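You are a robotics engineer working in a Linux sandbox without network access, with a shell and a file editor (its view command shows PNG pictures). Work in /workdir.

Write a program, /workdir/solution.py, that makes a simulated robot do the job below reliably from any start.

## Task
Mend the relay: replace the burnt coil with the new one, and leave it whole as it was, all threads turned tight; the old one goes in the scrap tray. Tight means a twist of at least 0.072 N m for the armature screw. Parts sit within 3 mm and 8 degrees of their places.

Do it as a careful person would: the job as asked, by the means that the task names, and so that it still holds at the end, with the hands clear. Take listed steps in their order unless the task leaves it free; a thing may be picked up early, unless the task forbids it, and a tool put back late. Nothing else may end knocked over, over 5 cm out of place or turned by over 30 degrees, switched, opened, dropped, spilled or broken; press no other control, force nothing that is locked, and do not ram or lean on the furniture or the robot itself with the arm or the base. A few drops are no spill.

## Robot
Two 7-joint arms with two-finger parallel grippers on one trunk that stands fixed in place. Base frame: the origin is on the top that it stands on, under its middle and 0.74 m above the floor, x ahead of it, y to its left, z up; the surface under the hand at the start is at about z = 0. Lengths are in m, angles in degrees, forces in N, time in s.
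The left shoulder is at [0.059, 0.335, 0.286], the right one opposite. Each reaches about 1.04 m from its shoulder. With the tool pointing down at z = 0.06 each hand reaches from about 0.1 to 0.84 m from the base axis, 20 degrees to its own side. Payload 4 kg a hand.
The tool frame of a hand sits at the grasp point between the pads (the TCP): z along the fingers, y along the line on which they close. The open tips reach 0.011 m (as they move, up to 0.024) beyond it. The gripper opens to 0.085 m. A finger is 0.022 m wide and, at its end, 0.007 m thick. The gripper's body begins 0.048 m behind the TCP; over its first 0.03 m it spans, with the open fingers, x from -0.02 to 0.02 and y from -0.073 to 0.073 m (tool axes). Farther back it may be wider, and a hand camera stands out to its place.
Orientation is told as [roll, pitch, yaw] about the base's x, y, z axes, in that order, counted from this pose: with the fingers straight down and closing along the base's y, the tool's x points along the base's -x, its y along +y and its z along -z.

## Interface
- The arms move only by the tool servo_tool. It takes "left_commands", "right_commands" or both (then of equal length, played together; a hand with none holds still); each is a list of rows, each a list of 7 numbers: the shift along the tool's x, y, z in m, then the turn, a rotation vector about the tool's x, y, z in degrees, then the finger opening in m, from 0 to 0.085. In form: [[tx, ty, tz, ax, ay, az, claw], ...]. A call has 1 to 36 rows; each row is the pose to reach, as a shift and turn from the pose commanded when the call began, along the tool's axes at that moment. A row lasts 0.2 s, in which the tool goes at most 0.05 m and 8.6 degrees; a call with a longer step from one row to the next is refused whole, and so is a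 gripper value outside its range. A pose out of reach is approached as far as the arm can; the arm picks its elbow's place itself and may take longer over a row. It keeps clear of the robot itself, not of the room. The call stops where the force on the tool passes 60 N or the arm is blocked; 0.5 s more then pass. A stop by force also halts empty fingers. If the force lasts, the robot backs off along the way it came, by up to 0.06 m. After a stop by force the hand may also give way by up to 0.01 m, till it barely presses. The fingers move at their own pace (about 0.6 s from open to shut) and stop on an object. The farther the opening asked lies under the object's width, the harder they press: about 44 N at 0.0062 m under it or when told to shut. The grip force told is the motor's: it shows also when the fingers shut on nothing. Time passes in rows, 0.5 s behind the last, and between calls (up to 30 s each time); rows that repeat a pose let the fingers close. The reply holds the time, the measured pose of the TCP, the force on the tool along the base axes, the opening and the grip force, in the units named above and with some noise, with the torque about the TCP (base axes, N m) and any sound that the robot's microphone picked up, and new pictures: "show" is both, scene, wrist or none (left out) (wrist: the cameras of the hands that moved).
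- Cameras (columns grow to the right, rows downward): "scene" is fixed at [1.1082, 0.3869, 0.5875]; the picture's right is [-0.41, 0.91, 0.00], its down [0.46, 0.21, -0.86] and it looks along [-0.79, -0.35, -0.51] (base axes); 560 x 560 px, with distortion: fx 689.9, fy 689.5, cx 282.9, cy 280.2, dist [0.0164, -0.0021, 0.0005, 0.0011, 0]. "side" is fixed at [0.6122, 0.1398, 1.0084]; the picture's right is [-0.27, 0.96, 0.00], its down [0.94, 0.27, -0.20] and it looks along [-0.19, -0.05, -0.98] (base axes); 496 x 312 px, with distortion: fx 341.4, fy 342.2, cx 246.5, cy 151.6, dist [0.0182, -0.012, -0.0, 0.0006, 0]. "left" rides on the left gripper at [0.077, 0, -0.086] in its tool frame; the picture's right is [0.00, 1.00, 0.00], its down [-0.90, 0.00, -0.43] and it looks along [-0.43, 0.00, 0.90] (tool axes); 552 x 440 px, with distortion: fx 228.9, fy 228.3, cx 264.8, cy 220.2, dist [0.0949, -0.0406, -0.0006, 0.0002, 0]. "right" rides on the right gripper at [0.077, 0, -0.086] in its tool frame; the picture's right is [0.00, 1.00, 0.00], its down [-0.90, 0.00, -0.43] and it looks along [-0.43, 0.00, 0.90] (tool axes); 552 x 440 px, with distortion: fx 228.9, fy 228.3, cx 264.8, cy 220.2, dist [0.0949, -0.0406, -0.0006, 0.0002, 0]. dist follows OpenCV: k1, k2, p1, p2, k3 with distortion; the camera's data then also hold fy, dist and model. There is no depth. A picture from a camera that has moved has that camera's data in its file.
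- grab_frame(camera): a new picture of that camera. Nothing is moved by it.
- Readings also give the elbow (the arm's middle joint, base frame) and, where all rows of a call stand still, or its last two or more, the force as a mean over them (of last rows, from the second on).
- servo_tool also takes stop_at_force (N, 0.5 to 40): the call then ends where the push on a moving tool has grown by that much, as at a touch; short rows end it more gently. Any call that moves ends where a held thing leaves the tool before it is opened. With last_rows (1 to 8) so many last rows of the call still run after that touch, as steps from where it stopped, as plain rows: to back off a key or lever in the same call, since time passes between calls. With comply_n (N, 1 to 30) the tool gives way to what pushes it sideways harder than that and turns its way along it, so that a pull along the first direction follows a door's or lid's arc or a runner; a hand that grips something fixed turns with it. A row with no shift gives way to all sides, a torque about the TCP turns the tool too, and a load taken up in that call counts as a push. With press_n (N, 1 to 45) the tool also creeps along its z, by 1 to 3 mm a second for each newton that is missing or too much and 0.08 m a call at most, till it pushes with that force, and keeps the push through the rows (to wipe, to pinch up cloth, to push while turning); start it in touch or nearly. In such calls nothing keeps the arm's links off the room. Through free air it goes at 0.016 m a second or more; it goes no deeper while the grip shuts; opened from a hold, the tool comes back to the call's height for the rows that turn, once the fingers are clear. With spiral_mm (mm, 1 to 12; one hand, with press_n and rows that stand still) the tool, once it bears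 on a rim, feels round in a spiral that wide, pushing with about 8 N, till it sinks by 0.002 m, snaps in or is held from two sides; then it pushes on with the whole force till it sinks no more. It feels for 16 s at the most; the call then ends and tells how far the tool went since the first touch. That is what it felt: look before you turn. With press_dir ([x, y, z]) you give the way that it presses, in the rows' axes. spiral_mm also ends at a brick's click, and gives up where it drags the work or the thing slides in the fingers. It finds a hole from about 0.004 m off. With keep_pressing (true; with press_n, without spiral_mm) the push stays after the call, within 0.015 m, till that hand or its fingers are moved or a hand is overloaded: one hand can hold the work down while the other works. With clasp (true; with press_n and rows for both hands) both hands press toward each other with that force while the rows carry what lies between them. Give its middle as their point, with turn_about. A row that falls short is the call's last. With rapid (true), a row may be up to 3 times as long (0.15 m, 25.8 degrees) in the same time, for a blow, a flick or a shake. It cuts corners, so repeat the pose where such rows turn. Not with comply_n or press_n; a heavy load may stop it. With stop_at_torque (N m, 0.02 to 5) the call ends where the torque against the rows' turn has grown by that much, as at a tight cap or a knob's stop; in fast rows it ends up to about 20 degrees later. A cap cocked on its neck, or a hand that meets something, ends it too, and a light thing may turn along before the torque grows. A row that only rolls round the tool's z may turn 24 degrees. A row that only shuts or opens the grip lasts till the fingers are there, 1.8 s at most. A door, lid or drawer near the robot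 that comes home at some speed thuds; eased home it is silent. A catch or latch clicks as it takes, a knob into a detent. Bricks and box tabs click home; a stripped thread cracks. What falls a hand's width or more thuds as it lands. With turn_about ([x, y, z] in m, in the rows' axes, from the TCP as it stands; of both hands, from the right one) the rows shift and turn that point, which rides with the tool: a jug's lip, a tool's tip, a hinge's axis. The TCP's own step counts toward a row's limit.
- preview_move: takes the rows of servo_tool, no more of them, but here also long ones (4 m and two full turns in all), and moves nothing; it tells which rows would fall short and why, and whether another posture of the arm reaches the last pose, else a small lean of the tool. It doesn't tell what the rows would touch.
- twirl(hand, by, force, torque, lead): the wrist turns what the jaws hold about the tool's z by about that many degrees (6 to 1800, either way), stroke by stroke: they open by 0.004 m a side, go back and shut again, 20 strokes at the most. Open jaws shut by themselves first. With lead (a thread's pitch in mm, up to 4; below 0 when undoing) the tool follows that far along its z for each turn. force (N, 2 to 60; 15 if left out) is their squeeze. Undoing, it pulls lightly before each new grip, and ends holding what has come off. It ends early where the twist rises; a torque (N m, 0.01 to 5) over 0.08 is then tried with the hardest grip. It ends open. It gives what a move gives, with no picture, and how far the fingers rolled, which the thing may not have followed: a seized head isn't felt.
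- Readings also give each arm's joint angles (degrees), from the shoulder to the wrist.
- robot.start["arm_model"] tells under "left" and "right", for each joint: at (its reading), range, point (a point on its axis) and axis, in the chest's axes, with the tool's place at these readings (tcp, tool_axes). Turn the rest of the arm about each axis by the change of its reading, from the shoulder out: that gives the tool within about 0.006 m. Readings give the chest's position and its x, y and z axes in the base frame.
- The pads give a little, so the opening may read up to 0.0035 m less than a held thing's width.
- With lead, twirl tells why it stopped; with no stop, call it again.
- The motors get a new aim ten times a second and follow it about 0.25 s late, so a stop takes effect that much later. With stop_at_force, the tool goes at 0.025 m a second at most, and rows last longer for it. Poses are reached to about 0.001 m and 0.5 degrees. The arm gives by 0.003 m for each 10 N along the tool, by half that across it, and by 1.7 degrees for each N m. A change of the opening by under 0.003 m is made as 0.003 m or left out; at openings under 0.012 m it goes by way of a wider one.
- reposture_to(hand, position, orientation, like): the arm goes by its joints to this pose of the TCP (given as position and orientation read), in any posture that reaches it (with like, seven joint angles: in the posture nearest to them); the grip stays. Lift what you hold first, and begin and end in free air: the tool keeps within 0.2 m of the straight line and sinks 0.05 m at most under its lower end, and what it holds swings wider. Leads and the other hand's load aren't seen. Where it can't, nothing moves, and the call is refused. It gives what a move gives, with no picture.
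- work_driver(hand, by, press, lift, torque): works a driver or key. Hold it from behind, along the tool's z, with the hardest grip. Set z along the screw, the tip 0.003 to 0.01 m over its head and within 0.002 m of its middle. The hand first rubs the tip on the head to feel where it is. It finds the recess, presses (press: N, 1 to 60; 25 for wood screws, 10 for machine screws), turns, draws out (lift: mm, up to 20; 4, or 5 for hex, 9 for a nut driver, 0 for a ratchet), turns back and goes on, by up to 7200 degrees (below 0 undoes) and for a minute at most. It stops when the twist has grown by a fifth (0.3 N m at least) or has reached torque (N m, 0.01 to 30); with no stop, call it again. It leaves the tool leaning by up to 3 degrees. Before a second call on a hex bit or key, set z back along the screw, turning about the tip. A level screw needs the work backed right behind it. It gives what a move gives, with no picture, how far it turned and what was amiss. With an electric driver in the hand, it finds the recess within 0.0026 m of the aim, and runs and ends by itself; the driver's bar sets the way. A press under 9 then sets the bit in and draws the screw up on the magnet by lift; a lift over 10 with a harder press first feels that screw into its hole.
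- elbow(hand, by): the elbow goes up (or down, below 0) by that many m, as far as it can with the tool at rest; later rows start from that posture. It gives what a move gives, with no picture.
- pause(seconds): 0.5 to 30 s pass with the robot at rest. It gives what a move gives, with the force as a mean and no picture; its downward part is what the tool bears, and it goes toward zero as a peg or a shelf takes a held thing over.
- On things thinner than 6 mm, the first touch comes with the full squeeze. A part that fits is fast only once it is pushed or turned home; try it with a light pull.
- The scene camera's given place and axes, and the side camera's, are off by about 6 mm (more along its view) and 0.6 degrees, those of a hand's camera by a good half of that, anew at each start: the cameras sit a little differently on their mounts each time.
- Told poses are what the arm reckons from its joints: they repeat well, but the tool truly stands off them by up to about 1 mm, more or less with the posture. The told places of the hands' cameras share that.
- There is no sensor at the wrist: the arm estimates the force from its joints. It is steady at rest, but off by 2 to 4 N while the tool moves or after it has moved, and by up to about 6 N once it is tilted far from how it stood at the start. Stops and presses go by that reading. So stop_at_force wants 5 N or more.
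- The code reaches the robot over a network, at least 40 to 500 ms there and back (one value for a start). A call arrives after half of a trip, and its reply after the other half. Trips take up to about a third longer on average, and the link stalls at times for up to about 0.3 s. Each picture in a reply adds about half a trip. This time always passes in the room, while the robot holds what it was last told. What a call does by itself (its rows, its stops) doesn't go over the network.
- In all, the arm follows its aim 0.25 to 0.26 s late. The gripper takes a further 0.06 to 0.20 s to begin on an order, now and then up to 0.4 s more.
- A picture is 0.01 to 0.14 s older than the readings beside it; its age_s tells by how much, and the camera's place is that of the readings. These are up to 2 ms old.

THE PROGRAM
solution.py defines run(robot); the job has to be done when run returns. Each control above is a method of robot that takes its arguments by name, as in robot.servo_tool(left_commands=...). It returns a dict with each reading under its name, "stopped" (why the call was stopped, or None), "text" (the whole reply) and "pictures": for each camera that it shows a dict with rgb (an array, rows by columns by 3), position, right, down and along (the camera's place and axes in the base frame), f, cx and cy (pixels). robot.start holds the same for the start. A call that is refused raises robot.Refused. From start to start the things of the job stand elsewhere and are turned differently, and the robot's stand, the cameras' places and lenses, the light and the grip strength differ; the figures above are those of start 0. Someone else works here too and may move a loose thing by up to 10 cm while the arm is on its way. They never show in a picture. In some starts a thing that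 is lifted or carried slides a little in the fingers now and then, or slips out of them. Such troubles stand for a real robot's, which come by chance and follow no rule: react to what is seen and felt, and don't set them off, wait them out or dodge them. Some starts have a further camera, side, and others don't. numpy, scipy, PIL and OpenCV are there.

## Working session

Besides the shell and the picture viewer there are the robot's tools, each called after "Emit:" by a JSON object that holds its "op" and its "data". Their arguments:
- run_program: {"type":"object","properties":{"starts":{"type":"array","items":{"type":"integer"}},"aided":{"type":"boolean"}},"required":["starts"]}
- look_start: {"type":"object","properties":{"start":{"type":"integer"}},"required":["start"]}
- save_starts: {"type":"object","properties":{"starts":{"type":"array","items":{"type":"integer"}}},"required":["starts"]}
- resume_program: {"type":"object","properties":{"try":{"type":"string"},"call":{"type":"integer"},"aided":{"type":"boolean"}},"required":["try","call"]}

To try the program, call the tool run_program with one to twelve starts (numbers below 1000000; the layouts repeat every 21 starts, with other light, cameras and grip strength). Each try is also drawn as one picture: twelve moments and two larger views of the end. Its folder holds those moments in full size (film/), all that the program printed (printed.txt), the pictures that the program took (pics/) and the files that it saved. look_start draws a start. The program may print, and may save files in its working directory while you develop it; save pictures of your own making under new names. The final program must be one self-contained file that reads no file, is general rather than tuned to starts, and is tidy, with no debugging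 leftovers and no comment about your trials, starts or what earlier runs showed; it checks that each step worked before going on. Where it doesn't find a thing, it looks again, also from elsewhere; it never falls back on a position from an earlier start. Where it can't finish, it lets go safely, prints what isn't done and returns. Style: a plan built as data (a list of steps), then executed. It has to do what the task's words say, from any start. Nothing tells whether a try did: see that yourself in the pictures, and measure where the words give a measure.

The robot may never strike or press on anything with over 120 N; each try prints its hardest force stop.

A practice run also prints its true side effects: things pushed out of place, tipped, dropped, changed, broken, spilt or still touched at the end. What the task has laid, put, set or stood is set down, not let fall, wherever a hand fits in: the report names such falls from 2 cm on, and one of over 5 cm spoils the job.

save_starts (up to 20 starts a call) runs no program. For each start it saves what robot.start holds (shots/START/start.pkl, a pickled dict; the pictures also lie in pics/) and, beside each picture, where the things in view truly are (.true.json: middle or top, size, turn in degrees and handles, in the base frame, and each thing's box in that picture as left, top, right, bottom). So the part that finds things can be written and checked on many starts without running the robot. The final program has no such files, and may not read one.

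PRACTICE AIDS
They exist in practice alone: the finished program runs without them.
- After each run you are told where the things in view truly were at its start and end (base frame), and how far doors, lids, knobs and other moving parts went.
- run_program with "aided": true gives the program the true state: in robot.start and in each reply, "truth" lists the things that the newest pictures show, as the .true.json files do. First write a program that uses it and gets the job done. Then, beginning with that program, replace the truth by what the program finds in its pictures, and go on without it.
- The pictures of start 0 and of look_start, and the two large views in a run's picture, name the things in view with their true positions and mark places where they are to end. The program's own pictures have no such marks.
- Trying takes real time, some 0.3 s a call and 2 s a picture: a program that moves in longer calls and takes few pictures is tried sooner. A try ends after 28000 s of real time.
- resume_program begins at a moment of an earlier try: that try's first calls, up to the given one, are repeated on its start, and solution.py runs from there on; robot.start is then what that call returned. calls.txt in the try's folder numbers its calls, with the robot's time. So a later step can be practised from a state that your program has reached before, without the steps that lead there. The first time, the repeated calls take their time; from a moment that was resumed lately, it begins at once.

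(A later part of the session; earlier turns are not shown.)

```bash
cd /workdir && for d in runs/047_*; do [ -f $d/log.txt ] || continue; echo "--- $d $(tail -1 $d/log.txt | cut -c1-14)"; grep -E "TROUBLE" $d/log.txt | sed 's/TROUBLE //' | cut -c1-105 | head -14; done
```

```text
--- runs/047_start66 [745 t1682] EN
[56 t183] Slipped the driver slipped from the right hand ['undo_screw:2009', 'fetch_driver:1852', 'travel
[93 t258] Slipped the driver slipped from the left hand ['undo_screw:2010', 'strokes:1978', 'gauge_tip:19
--- runs/047_start73 [2611 t6569] E
[267 t756] Retry the left hand fell short of its goal ['ready_coil:1576', 'set_aside:1566', 'lift:1546', 
[273 t775] Retry the new coil has been moved ['ready_coil:1576', 'set_aside:1566', 'lift:1546', 'pick:137
[280 t797] Retry the left hand fell short of its goal ['ready_coil:1576', 'set_aside:1566', 'lift:1546', 
[531 t1433] Retry the screw does not stand in its hole ['tighten_screw:2031']
[594 t1575] Slipped the driver slipped from the left hand ['tighten_screw:2023', 'strokes:1978', 'gauge_t
[725 t1914] Retry the screw does not stand in its hole ['tighten_screw:2031']
[877 t2281] Retry the screw does not stand in its hole ['tighten_screw:2031']
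[1007 t2590] Slipped the driver slipped from the right hand ['tighten_screw:2029', 'return_driver:1946', 
[1154 t2957] Retry the screw does not stand in its hole ['tighten_screw:2031']
[1301 t3310] Retry the screw does not stand in its hole ['tighten_screw:2031']
[1449 t3671] Retry the screw does not stand in its hole ['tighten_screw:2031']
[1564 t3951] Slipped the driver slipped from the right hand ['tighten_screw:2029', 'return_driver:1946', 
[1589 t4026] Slipped the driver slipped from the right hand ['tighten_screw:2021', 'fetch_driver:1851', '
[1633 t4152] Slipped the driver slipped from the left hand ['tighten_screw:2023', 'strokes:1978', 'gauge_
--- runs/047_start74 [629 t1663] EN
[330 t908] Retry the new coil does not go into its socket ['fit_coil:1661']
--- runs/047_start75 [595 t1408] EN
--- runs/047_start76 [743 t1807] EN
[276 t716] Slipped the new coil slipped from the left hand ['ready_coil:1576', 'set_aside:1567', 'set_dow
[287 t740] Retry the new coil has been moved ['ready_coil:1576', 'set_aside:1566', 'lift:1546', 'pick:136
[291 t755] Retry the new coil has been moved ['ready_coil:1576', 'set_aside:1566', 'lift:1546', 'pick:136
--- runs/047_start77 [692 t1912] EN
--- runs/047_start78 [614 t1458] EN
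--- runs/047_start79 [662 t1470] EN
--- runs/047_start80 [2704 t5989] E
[334 t857] Slipped the driver slipped from the right hand ['return_driver:1946', 'travel:275', 'check_hol
[420 t1072] Unscrew the screw still holds the armature ['set_aside:1566', 'lift:1559']
[514 t1301] Slipped the driver slipped from the right hand ['return_driver:1946', 'travel:275', 'check_ho
[569 t1436] Slipped the armature slipped from the left hand ['set_aside:1567', 'set_down:1487', 'bring:14
[592 t1502] Slipped the armature slipped from the left hand ['set_aside:1567', 'set_down:1487', 'bring:14
[658 t1657] Retry the grip on the new coil is not right ['fit_coil:1652', 'lift:1546', 'pick:1386']
[823 t2011] Retry the screw does not lie on its side ['fit_armature:1752', 'replace_screw:1690', 'lay_scr
[904 t2150] Retry the screw does not lie on its side ['fit_armature:1752', 'replace_screw:1690', 'lay_scr
[985 t2288] Retry the screw does not lie on its side ['fit_armature:1752', 'replace_screw:1690', 'lay_scr
[1066 t2426] Retry the screw does not lie on its side ['fit_armature:1752', 'replace_screw:1690', 'lay_sc
[1155 t2602] Retry the screw does not lie on its side ['fit_armature:1752', 'replace_screw:1690', 'lay_sc
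[1255 t2822] Retry the screw does not lie on its side ['fit_armature:1752', 'replace_screw:1690', 'lay_sc
[1355 t3043] Retry the screw does not lie on its side ['fit_armature:1752', 'replace_screw:1690', 'lay_sc
[1435 t3201] Retry the screw does not lie on its side ['fit_armature:1752', 'replace_screw:1690', 'lay_sc
--- runs/047_start81 [696 t1697] EN
--- runs/047_start82 [461 t1209] EN
[313 t808] Retry the new coil has been moved ['ready_coil:1576', 'set_aside:1566', 'lift:1546', 'pick:137
[316 t815] Retry the new coil has been moved ['ready_coil:1576', 'set_aside:1566', 'lift:1546', 'pick:136
[321 t830] Retry the left hand was stopped: stopped in row 3 (left hand): the force on the tool changed b
[326 t850] Retry the left hand was stopped: stopped in row 3 (left hand): the force on the tool changed b
[331 t864] Retry the new coil has been moved ['ready_coil:1576', 'set_aside:1566', 'lift:1546', 'pick:137
[335 t877] Retry the new coil has been moved ['ready_coil:1576', 'set_aside:1566', 'lift:1546', 'pick:136
[338 t884] Retry the new coil has been moved ['ready_coil:1576', 'set_aside:1566', 'lift:1546', 'pick:136
[342 t892] Retry the new coil has been moved ['ready_coil:1576', 'set_aside:1566', 'lift:1546', 'pick:136
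[345 t904] Retry the new coil has been moved ['ready_coil:1576', 'set_aside:1566', 'lift:1546', 'pick:136
[349 t914] Retry the new coil has been moved ['ready_coil:1576', 'set_aside:1566', 'lift:1546', 'pick:136
[352 t924] Retry the new coil has been moved ['ready_coil:1576', 'set_aside:1566', 'lift:1546', 'pick:136
[357 t940] Retry the left hand was stopped: stopped in row 3 (left hand): the force on the tool changed b
[366 t964] Retry the new coil has shifted ['ready_coil:1576', 'set_aside:1566', 'lift:1546', 'pick:1381']
[370 t971] Retry the new coil has been moved ['ready_coil:1576', 'set_aside:1566', 'lift:1546', 'pick:136
--- runs/047_start88 [633 t1619] EN
[282 t731] Retry the new coil has shifted ['ready_coil:1576', 'set_aside:1566', 'lift:1546', 'pick:1381']
[287 t742] Retry the new coil has been moved ['ready_coil:1576', 'set_aside:1566', 'lift:1546', 'pick:136
[298 t769] Retry the new coil has shifted ['ready_coil:1576', 'set_aside:1566', 'lift:1546', 'pick:1381']
[310 t794] Retry the new coil has shifted ['ready_coil:1576', 'set_aside:1566', 'lift:1546', 'pick:1381']
[322 t820] Retry the new coil has shifted ['ready_coil:1576', 'set_aside:1566', 'lift:1546', 'pick:1381']
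[359 t906] Retry the new coil has shifted ['ready_coil:1576', 'set_aside:1566', 'lift:1546', 'pick:1381']
[374 t943] Slipped the new coil slipped from the left hand ['ready_coil:1576', 'set_aside:1567', 'set_dow
[476 t1187] Retry the new coil does not go into its socket ['fit_coil:1661']
[565 t1384] Slipped the driver slipped from the left hand ['tighten_screw:2023', 'strokes:1978', 'gauge_t
[588 t1469] Slipped the driver slipped from the right hand ['tighten_screw:2021', 'fetch_driver:1843', 'r
[618 t1558] Slipped the driver slipped from the right hand ['tighten_screw:2021', 'fetch_driver:1852', 't
[633 t1619] Retry a pose is out of the right hand's reach ['tighten_screw:2021', 'fetch_driver:1846', 'pi
[633 t1619] Retry a pose is out of the right hand's reach ['tighten_screw:2021', 'fetch_driver:1843', 're
[633 t1619] Retry a pose is out of the right hand's reach ['tighten_screw:2021', 'fetch_driver:1843', 're
```

```bash
cd /workdir; wc -l dev/m_*.py; ls dev; cat dev/m_job.py
```

```text
  471 dev/m_bench.py
  183 dev/m_find.py
  142 dev/m_geom.py
  238 dev/m_hand.py
  615 dev/m_job.py
   57 dev/m_parts.py
  175 dev/m_shape.py
  225 dev/m_view.py
 2106 total
a_job.py
a_log.py
base.py
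cal.py
cal2.py
chk.py
d_log.py
d_resume.py
data.py
kin.py
lab.py
lab2.py
m_bench.py
m_find.py
m_geom.py
m_hand.py
m_job.py
m_parts.py
m_shape.py
m_view.py
mk.sh
old_hand.py
p1.py
parts.py
parts2.py
smoke.py
tip.py
v.py
vis0.py
x_arm.py
x_cover.py
x_data.py
x_in.py
x_on.py
x_on1.py
x_on2.py
x_screw.py
x_tq.py


# ---------------------------------------------------------------- the job

SCREW_X = -0.025
HEAD = vec(SCREW_X, 0, 0.086)
# The top of the undone screw's head in the armature's frame: standing on its post, and hanging free.
STANDING_HEAD, HANGING_HEAD = vec(-0.033, 0, 0.0115), vec(-0.033, 0, 0.0065)
PLATE_HOLE = vec(-0.033, 0, 0.003)
# How far the head rises at least till the screw is out of its thread.
THREAD = 0.0035
TIP = vec(0, 0, 0.168)
AIMS = 0.001 * np.array([(0, 0), (1, 0), (-1, 0), (0, 1), (0, -1), (0, 0), (2, 0), (-2, 0), (0, 2), (0, -2)])


class Job(Bench):
    """The steps of the repair. Each one can be begun again after a setback."""

    def __init__(self, robot):
        super().__init__(robot)
        self.driver_place = self.tab_trust = self.head_picture = self.tight_head = self.watch_error = None
        self.driver_out = self.screw_out = self.snapped = False
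        self.head = HEAD[2]

    def survey(self):
        left = self.left
        self.make_room(left)
        self.overviews = []
        for station in STATIONS:
            left.go(station)
            self.overviews.append(left.look())
        self.spot_out(self.relay, self.overviews)
        views = self.overviews + self.measure(left)[::4]
        for part in (self.cover, self.armature, self.burnt):
            part.pose, part.state = self.seat(part), 'fitted'
        for part in (self.tray, self.driver, self.coil):
            self.spot_out(part, views)

    def spot_out(self, part, views):
        part.lose()
        if not self.accept(part, *best_of(self.search(part, view, AHEAD, 0.6) for view in views)):
            self.find(part)

    def measure_relay(self):
        self.measure(self.left)
        self.measure(self.right)

    # ------------------------------------------------------------ the parts

    def lift(self, part):
        """Take a part in the left hand and draw it off what it stands on."""
        left = self.left
        self.find(part)
        screwed_on = part is self.armature and part.state == 'fitted'
        self.pick(left, part)
        if not screwed_on:
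            left.slide(0.012, 0.002)
            return
        if self.head_picture is None:
            self.head_picture = section(left.view, apply(self.seat(part), STANDING_HEAD), 0.0045)
        gripped = left.pose
        stopped = left.slide(0.012, 0.001, stop_at_force=8)['stopped']
        if not stopped:
            self.review_hold(left)
        if stopped or apply(inv(self.relay.pose) @ left.pose @ left.held, (-0.033, 0, 0))[2] < 0.08:
            left.advance(gripped)
            self.release(left, 'fitted', self.seat(part))
            raise Unscrew('the screw still holds the armature')

    def set_aside(self, name):
        part = self.parts[name]
        for _ in range(4):
            if part.state == 'parked' and (part is self.cover or not self.fallen(part)):
                return
            self.lift(part)
            self.set_down(self.left)
        raise Retry(f'the {name} does not stand')

    def ready_coil(self):
        """Stand the new coil on the table, and turn its frame so that its tabs are on the y sides."""
        left, coil = self.left, self.coil
        if coil.state == 'parked' and not self.fallen(coil) and self.tab_trust is not None:
            return
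        self.tab_trust = None
        self.set_aside(coil.name)
        contrast, first = {}, 225 + wrap(heading(coil.pose) - 225, 90)
        for yaw in (first, first + 90):
            goals = [left.aimed(apply(coil.pose, (0, 0, 0.015)), 0.17, facing(0, -pitch, yaw + back))
                     for pitch in (40, 25) for back in (0, 180)]
            goal = goals[self.best(left, goals, WIDE, None)]
            goal[2, 3] += max(self.relief(None, 0.01).sunk(apply(goal, hand_points(WIDE))) + 0.01, 0)
            left.go(goal)
            view = left.look()
            if self.follow(coil, view) > 0.01 or coil.state != 'parked':
                raise Retry('the new coil has been moved')
            side = 90 * round(heading(inv(coil.pose) @ goal) / 90)
            contrast[side % 180] = tab_contrast(view, coil.pose @ turn(z=side)) + 0.03
        left.back_off(0.04)
        self.tab_trust = min(abs(math.log(contrast[90] / contrast[0])), 2)
        if contrast[0] > contrast[90]:
            coil.pose = coil.pose @ turn(z=90)

    def in_tray(self, part):
        point = apply(inv(self.tray.pose), part.centre)
        return (abs(point) < (0.055, 0.04, 0.04)).all()

    def scrap_coil(self):
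        left, burnt, tray = self.left, self.burnt, self.tray
        self.find(tray)
        self.find(burnt)
        if self.in_tray(burnt):
            return
        if burnt.state != 'fitted':
            self.set_aside(burnt.name)
        self.lift(burnt)

        def place():
            square = flat(*tray.pose[:3, 3], wrap(heading(tray.pose), 180)) @ shift(0.015, 0, 0.004)
            return self.facing_left_arm(square)

        via = [down((self.relay.pose[0, 3] - 0.09, self.relay.pose[1, 3], 0.1), 180)]
        for _ in range(3):
            self.carry(left, *via, shift(z=0.04) @ place() @ inv(left.held))
            via = []
            if self.follow(tray, left.look()) < 0.008:
                break
        if abs(self.bring(left, place())) > 0.009:
            tray.lose()
            raise Retry('the burnt coil did not reach the floor of the tray')
        self.follow(burnt, self.release(left, 'parked', place()))
        if not self.in_tray(burnt):
            raise Retry('the burnt coil is not in the tray')

    def facing_left_arm(self, place):
        """The place of a held part that is the same both ways round, the way that has the camera on the far side."""
        return place if (place @ inv(self.left.held))[0, 0] > 0 else place @ turn(z=180)

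    def too_high(self, place):
        return (self.left.pose @ self.left.held - place)[2, 3]

    def seen_too_high(self, place):
        """How far above its place the held part shows, whether or not it has slid in the fingers."""
        part, view = self.left.part, self.left.look()
        starts = ranked(part, view, [shift(z=rise) @ place for rise in (0, 0.003, 0.006)], 0.003)
        _, pose = best_of(refine(part, view, start, (0.002, 0.002, 0.003, 0, 0, 0)) for _, start in starts)
        return (pose - place)[2, 3]

    def confirm_seated(self, part, place):
        self.follow(part, self.release(self.left, 'fitted', place))
        miss = inv(place) @ part.pose
        if part.state != 'fitted' or norm(miss[:2, 3]) > 0.0027 or abs(heading(miss)) > 6:
            part.state = 'loose'
            raise Retry(f'the {part.name} does not sit in its place')

    def fit_coil(self):
        left, coil = self.left, self.coil
        self.find(coil)
        if coil.state == 'fitted':
            return
        self.ready_coil()
        self.lift(coil)
        seat = self.facing_left_arm(self.seat(coil))
        if self.bring(left, seat) > 0.003:
            left.press(8, spiral_mm=4)
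        left.press(12)
        if self.too_high(seat) > 0.0025 and self.seen_too_high(seat) > 0.004:
            self.tab_trust -= 1.5
            if self.tab_trust < 0:
                self.tab_trust, left.held = 1, left.held @ turn(z=90)
            raise Retry('the new coil does not go into its socket')
        self.confirm_seated(coil, seat)

    def lay_screw(self):
        """Find the fallen screw from close by, and tip it over if it stands on its head."""
        left, screw = self.left, self.screw
        if screw.pose is None:
            screw.pose = self.relay.pose @ shift(y=0.1)
        for _ in range(5):
            self.find(screw)
            left.opening = WIDE
            left.go(left.aimed(screw.centre, 0.16, left.leaning(screw.centre)))
            if self.accept(screw, *self.search(screw, left.look(), screw.centre, 0.1)):
                if screw.pose[2, 2] > -0.9:
                    return
                over = vec(*screw.centre[:2], self.top + SHUT_TIPS + 0.008)
                starts = [down(over, yaw) @ shift(y=side) for yaw in (180, 90) for side in (0.02, -0.02)]
                start = starts[self.best(left, starts, 0, screw)]
                left.opening = 0
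                left.move(shift(z=0.03) @ start, rest=4)
                if left.advance(start):
                    left.advance(frame(over, start[:3, :3]))
                left.slide(0.04, 0.01)
            screw.lose()
        raise Retry('the screw does not lie on its side')

    def replace_screw(self):
        """Stand the fallen screw in the hole of the fitted armature, with the hand nearly level."""
        left, screw = self.left, self.screw
        self.lay_screw()
        self.lift(screw)
        if abs(left.held[1, 2]) > 0.5:
            raise Retry('the screw has to be taken by its head')
        place = self.seat(self.armature) @ frame(STANDING_HEAD) @ shift(z=-screw.high[2])
        goals = [place @ turn(z=yaw) @ inv(left.held) for yaw in (-70, -90, -110)]
        goal = goals[self.best(left, goals, left.width, screw)]
        left.go(shift(z=0.025) @ goal)
        if left.lower(goal) > 0.002:
            left.press(6, spiral_mm=3, press_dir=(-left.pose[2, :3]).tolist())
        if self.too_high(place) > 0.0025:
            left.slide(0.015, 0.002)
            self.armature.lose()
            raise Retry('the screw does not go into the armature')
        left.room = left.width + 0.006
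        left.let_go()
        screw.lose()
        self.screw_out = False
        left.slide(0.03, 0.002)

    def head_off(self, hole):
        """How far sideways from the hole in its post the screw of the held armature shows, or None."""
        if self.head_picture is None or self.screw_out:
            return None
        view, near = self.left.look(), apply(self.armature.pose, HANGING_HEAD)
        near[2] = max(near[2], hole[2])
        score, head = head_from_above(view, near, self.head_picture)
        return (head - hole) * (1, 1, 0) if score > 0.5 and norm(head - near) < 0.0045 else None

    def lead_screw_in(self, goal, hole):
        """Bring the screw, which hangs loose in the held armature, into the hole in its post; tells whether it went."""
        left = self.left

        def aim_at(point):
            for _ in range(8):
                off = self.head_off(hole)
                if off is None:
                    off = (apply(self.armature.pose, HANGING_HEAD) - hole) * (1, 1, 0)
                error = vec(*point, goal[2, 3] + 0.009 - left.pose[2, 3]) - off
                if norm(error[:2]) < 0.0003 and abs(error[2]) < 0.001:
                    break
                left.hop(0.8 * error)

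        def sinks_to(height):
            left.slide(goal[2, 3] + height - left.pose[2, 3], 0.0005)
            off = self.head_off(hole)
            return off is None or norm(off) < 0.0015

        left.move(shift(z=0.02) @ goal, shift(z=0.009) @ goal, step=0.003, rest=1)
        for aim in AIMS[:5]:
            aim_at(0.8 * aim)
            if all(sinks_to(height) for height in (0.006, 0.0045)):
                left.settle(at_height(goal, left.pose[2, 3]))
                return True
            left.slide(goal[2, 3] + 0.009 - left.pose[2, 3], 0.001)
        return False

    def fit_armature(self):
        self.find(self.armature)
        if self.armature.state != 'fitted':
            self.lay_armature_on()
        if self.screw_out:
            self.replace_screw()

    def check_hole(self):
        self.screw_out = bool(hole_from_above(self.left.view, apply(self.armature.pose, PLATE_HOLE))[0] > 0.8)

    def lay_armature_on(self):
        left, armature = self.left, self.armature
        self.set_aside(armature.name)
        self.pick(left, armature)
        self.check_hole()
        left.slide(0.012, 0.002)
        if left.held[0, 0] > 0:
            raise Retry('the armature has to be taken from its other end')
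        seat = self.seat(armature)
        goal, hole = self.hover(left, seat), apply(seat, STANDING_HEAD)
        if self.screw_out:
            lies = left.lower(goal) < 0.003
        else:
            lies = self.lead_screw_in(goal, hole) and left.touch_down(goal[2, 3]) < 0.003
        off = self.head_off(hole)
        if not lies or off is not None and norm(off) > 0.002:
            left.slide(0.012, 0.001)
            raise Retry('the armature does not lie on its posts with the screw standing in its hole')
        self.confirm_seated(armature, seat)
        self.check_hole()

    def snap(self, forces):
        self.snapped = any('heard: snap' in self.left.press(force)['text'] for force in forces)

    def fit_cover(self):
        left, cover = self.left, self.cover
        if self.snapped:
            return
        self.lift(cover)
        if left.held[2, 2] > -0.95:
            raise Retry('the cover has to be stood up first')
        seat = self.facing_left_arm(self.seat(cover))
        if self.bring(left, seat) > 0.004:
            left.press(8, spiral_mm=5)
        if self.too_high(seat) > 0.008:
            raise Retry('the cover does not go over the relay')
        self.snap((15, 23, 30))
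        if not self.snapped and self.too_high(seat) > 0.004:
            raise Retry('the cover does not go onto the base')
        self.release(left, 'fitted', seat)
        if not self.snapped:
            self.push_cover_home()

    def push_cover_home(self):
        """Press on the cover's top with the shut fingers."""
        left = self.left
        touch = self.seat(self.cover) @ down((0, 0, self.cover.high[2] + SHUT_TIPS), 180)
        left.opening = 0
        left.move(shift(z=0.03) @ touch, rest=4)
        left.advance(shift(z=-0.003) @ touch)
        self.snap((20, 35, 45))
        high = (left.pose - touch)[2, 3]
        left.slide(0.04, 0.01)
        if not self.snapped and high > 0.001:
            raise Retry('the cover does not snap on')

    # ------------------------------------------------------------ the driver

    @property
    def wielding(self):
        """Whether the left hand holds the driver from behind."""
        return self.left.part is self.driver and self.left.held[2, 2] > 0.75

    @property
    def meeting(self):
        """The right hand's pose while the hands pass the driver."""
        return frame((0.35, self.relay.pose[1, 3] + 0.15, 0.15), rot(0, 0, 8) @ rot(45, 0, 0) @ facing(0, 0, 90))

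    def hand_over(self, giver, taker, goal, held):
        taker.move(goal @ shift(z=-0.06), rest=1)
        arrived = taker.advance(goal)
        if arrived:
            taker.settle(goal)
        giver.check_hold()
        if not (arrived and taker.close(HANDLE_WIDTH)):
            raise Retry(f'the {taker.side} hand did not get hold of the driver')
        taker.take(self.driver, held)
        giver.let_go()

    def fetch_driver(self):
        """The right hand picks the driver up across its handle and passes it to the left one."""
        left, right, driver = self.left, self.right, self.driver
        self.find(driver)
        goals, opening, _ = self.grips(right, driver)
        propped = norm(lean_of(driver.pose @ inv(driver.rests[0]))) > 6 or driver.centre[2] > self.top + 0.022
        if self.driver_out and (propped or self.best(right, goals, opening, driver) > 0):
            self.return_driver()
        lying = driver.pose @ inv(driver.rests[0])
        driver.pose, driver.state = flat(*lying[:2, 3], self.top, heading(lying)) @ driver.rests[0], 'parked'
        self.pick(right, driver)
        if self.driver_place is None:
            self.driver_place = right.pose @ right.held
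        self.driver_out = True
        right.slide(0.01, 0.002)
        right.rise(0.15)
        right.travel(self.meeting)
        right.settle(self.meeting)
        self.review_hold(right)
        take = right.pose @ right.held @ inv(driver_in_hand(TIP))
        left.opening = 0.05
        left.travel(take @ shift(z=-0.1))
        self.hand_over(right, left, take, driver_in_hand(TIP))
        right.back_off(0.12)

    def over_screw(self, height, roll=150, aim=(0, 0)):
        """The left hand's pose that has the driver's tip at this height above the table."""
        return self.relay.pose @ down((SCREW_X + aim[0], aim[1], height), roll) @ frame(-self.left.held[:3, 3])

    def watch_screw(self):
        """Bring the right hand to where its camera sees the screw and the driver's tip from the side."""
        right = self.right
        watch = self.relay.pose @ flat(SCREW_X, 0, 0.15, 202) @ shift(0.07) @ turn(y=30) @ down((0, 0, 0), 180)
        if norm((right.pose - watch)[:3, 3]) > 0.02:
            right.opening = WIDE
            right.rise(0.15)
            right.travel(watch @ shift(z=-0.11))
            right.move(watch)

    def peek(self):
        """The right camera's view from there, set right by where it first showed the screw's head."""
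        view, near = self.right.look(), apply(self.relay.pose, HEAD)
        if self.watch_error is None:
            score, head = head_from_side(view, near)
            if score < 0.7:
                raise Retry('the head of the screw does not show')
            self.watch_error = (head - near) * (1, 1, 0)
            self.head = self.tight_head = head[2] - self.top
        view.tool = frame(-self.watch_error) @ view.tool
        return view

    def screw_stands(self, view):
        """Whether the screw's head shows upright over its hole; if so its height is noted.

        An empty hole looks like a head that is right down, so the head must not have sunk all at once.
        """
        near = apply(self.relay.pose, HEAD)
        score, head = head_from_side(view, near)
        height = head[2] - self.top
        stands = score > 0.7 and norm((head - near)[:2]) < 0.002 and height > self.head - 0.003
        if stands:
            self.head = height
        return stands

    def gauge_tip(self, sense):
        """Hold the driver over the screw and measure with the right camera where its tip is in the left hand."""
        left = self.left
        self.watch_screw()
        if norm((left.pose - self.over_screw(0.13))[:2, 3]) > 0.05:
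            left.move(shift(z=0.05) @ left.pose)
            left.travel(self.over_screw(0.135, 112))
        left.rise(self.over_screw(0.125)[2, 3])
        for height, rolls in ((0.125, (112,)), (0.112, (150 - 85 * sense, 150, 150 + 85 * sense))):
            sightings = []
            for roll in rolls:
                left.move(self.over_screw(height, roll), rest=2)
                sightings.append((self.peek(), left.pose))
            score, tip = locate_tip(sightings, left.held[:3, 3])
            if score > 0.24:
                left.held = driver_in_hand(tip)
        if score < 0.24 or norm(tip[:2]) > 0.01:
            self.return_driver()
            raise Retry('the driver does not sit straight in the fingers')

    def return_driver(self):
        """Lay the driver back where it was taken from, out of whichever hand, or from where it has fallen."""
        left, right, driver = self.left, self.right, self.driver
        if not self.driver_out:
            return
        if self.wielding:
            lying = inv(DRIVER_GRIP) @ driver.rests[0]
            offer = self.meeting @ lying @ inv(driver_in_hand(TIP))
            left.rise(self.over_screw(0.13)[2, 3])
            left.travel(shift(z=0.05) @ offer)
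            slid = TIP - left.held[:3, 3]
            closer = min(slid[2], 0.008)
            left.move(offer @ shift(0.28 * slid[0], 0.28 * slid[1], closer), rest=1)
            right.opening = WIDE
            right.back_off(0.11)
            right.travel(self.meeting @ shift(z=-0.12))
            self.hand_over(left, right, self.meeting, shift(x=closer - slid[2]) @ lying)
            left.move(left.pose @ shift(z=-0.1), step=0.03)
        elif right.part is None:
            self.find(driver)
            if not any(right.reaches(goal @ shift(z=-0.14)) for goal in self.grips(right, driver)[0]):
                self.lift(driver)
                self.set_down(left)
            self.pick(right, driver)
        self.make_room(right)
        if right.pose[2, 3] > 0.1:
            right.travel(at_height(self.driver_place @ inv(right.held), 0.15))
        self.bring(right, self.driver_place)
        self.follow(driver, self.release(right, 'parked', self.driver_place))
        if norm(driver.centre - apply(self.driver_place, driver.middle)) > 0.025:
            raise Retry('the driver does not lie in its place')
        self.driver_out = False

    def stroke(self, sense, force):
        """Press the tip into the screw and turn it half way round; tells whether it has come up tight."""
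        left, tip = self.left, self.left.held[:3, 3]
        wrist, hover = left.read('joint angles')[6], left.pose[2, 3]

        def twist(degrees, rows, torque):
            steps = [STILL] * 6 + [turn(z=sense * degrees * (i + 1) / rows) for i in range(rows)]
            stop = {'stop_at_torque': torque} if sense > 0 else {}
            return 'torque' in (left.send(steps, press_n=force, turn_about=tip.tolist(), **stop)['stopped'] or '')

        nearly_down = sense > 0 and self.head < self.tight_head + 0.0008
        tight = twist(90 if nearly_down else 179.9, 22, 0.3) and twist(24, 12, 0.25)
        left.slide(hover - left.pose[2, 3], 0.003)
        back = np.clip(left.arm.sense * (wrist - left.read('joint angles')[6]), -179.9, 179.9)
        left.send([turn(z=back * min(i + 1, 9) / 9) for i in range(10)])
        return tight

    def strokes(self, sense):
        """Work the screw under the right camera's eye, for as long as it stands in its hole.

        Gives, stroke by stroke, the rises of its head and whether it is tight.
        """
        left, rises, stalls, misses, tight, known = self.left, [], 0, 0, False, None
        for _ in range(90):
            if known is None:
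                self.gauge_tip(sense)
            goal = self.over_screw(self.head + 0.007, 150 + 90 * sense, AIMS[stalls % len(AIMS)])
            left.move(goal, step=0.01, rest=1)
            left.settle(goal, left.held[:3, 3])
            view = self.peek()
            expected, slack = (left.held[:3, 3], 0.0018) if known is None else (known, 0.0009)
            tip = locate_tip([(view, left.pose)], expected)[1]
            if (view.apart(*apply(left.pose, (tip, expected))) > (slack, 0.003)).any():
                known = None
                continue
            if known is None:
                known = tip
            if not self.screw_stands(view):
                known, misses = None, misses + 1
                if misses > 2:
                    return
                continue
            rises.append(self.head - self.tight_head)
            yield rises, tight
            if len(rises) > 5 and sense * (rises[-6] - rises[-1]) < 0.0005:
                rises, stalls = rises[-1:], stalls + 1
                if sense > 0 and rises[-1] > 0.8 * THREAD and stalls > 2:
                    raise Unscrew('the screw does not find its thread')
            tight = self.stroke(sense, min(6 + 2 * stalls, 12))
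        raise Retry('the screw does not follow the driver')

    def undo_screw(self):
        if not self.wielding:
            self.find(self.armature)
            if self.armature.state != 'fitted':
                return
            self.fetch_driver()
        for rises, _ in self.strokes(-1):
            if len(rises) > 3 and rises[-1] > THREAD and rises[-1] - rises[-4] < 0.0004:
                self.head_picture = None
                return

    def tighten_screw(self):
        if not self.wielding:
            self.find(self.armature)
            if self.armature.state != 'fitted' or self.screw_out:
                self.return_driver()
                self.fit_armature()
            self.fetch_driver()
        was_tight = False
        for rises, tight in self.strokes(1):
            if tight and was_tight:
                if rises[-1] > 0.0012:
                    raise Unscrew('the screw binds before it is down')
                return
            was_tight = tight
        self.return_driver()
        self.set_aside(self.armature.name)
        raise Retry('the screw does not stand in its hole')

    # ------------------------------------------------------------ setbacks and the end

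    def recover(self):
        """Draw the empty hands back, and put down what the hands hold but for a driver that is at work."""
        for hand in (self.right, self.left):
            if hand.part is None and hand.pose[2, 3] < 0.22:
                if hand.opening == 0:
                    hand.let_go()
                hand.back_off(0.12)
        if self.driver.state == 'lost' and self.armature.state == 'fitted' and self.head > 0.087:
            self.armature.lose()
        if self.right.part:
            self.return_driver()
        if self.left.part and not self.wielding:
            self.set_down(self.left)

    def clear_hands(self):
        self.make_room(self.left)
        self.make_room(self.right)

    def give_up(self):
        def lay_down(hand):
            if hand.part:
                hand.advance(at_height(hand.pose, self.top + 0.025))
                hand.let_go()
            hand.rise(SAFE_HEIGHT)

        for action in (self.recover, self.return_driver, lambda: lay_down(self.left), lambda: lay_down(self.right)):
            try:
                action()
            except (Retry, Stuck, self.link.robot.Refused):
                continue


PLAN = [
    ('look the table over', Job.survey),
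    ('take the cover off', Job.set_aside, 'cover'),
    ('measure the open relay', Job.measure_relay),
    ('undo the armature screw', Job.undo_screw),
    ('put the screwdriver back', Job.return_driver),
    ('stand the new coil ready', Job.ready_coil),
    ('take the armature off', Job.set_aside, 'armature'),
    ('put the burnt coil in the scrap tray', Job.scrap_coil),
    ('fit the new coil', Job.fit_coil),
    ('put the armature on', Job.fit_armature),
    ('tighten the armature screw', Job.tighten_screw),
    ('put the screwdriver back again', Job.return_driver),
    ('snap the cover on', Job.fit_cover),
    ('take the hands clear', Job.clear_hands),
]
MOST_SETBACKS = 20


def run(robot):
    job, setbacks = Job(robot), [0] * len(PLAN)
    index, troubled = 0, False
    while index < len(PLAN):
        text, action, *arguments = PLAN[index]
        try:
            if troubled:
                job.recover()
            action(job, *arguments)
            index, troubled = index + 1, False
        except (Retry, Stuck, robot.Refused) as trouble:
            print(f'{text}: {trouble}')
            setbacks[index] += 1
            if isinstance(trouble, Stuck) or setbacks[index] > MOST_SETBACKS:
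                job.give_up()
                print('Not done:', '; '.join(step[0] for step in PLAN[index:]))
                return
            if isinstance(trouble, Unscrew):
                index = [step[1] for step in PLAN].index(Job.undo_screw)
            troubled = True
    print('The relay is mended.')
```

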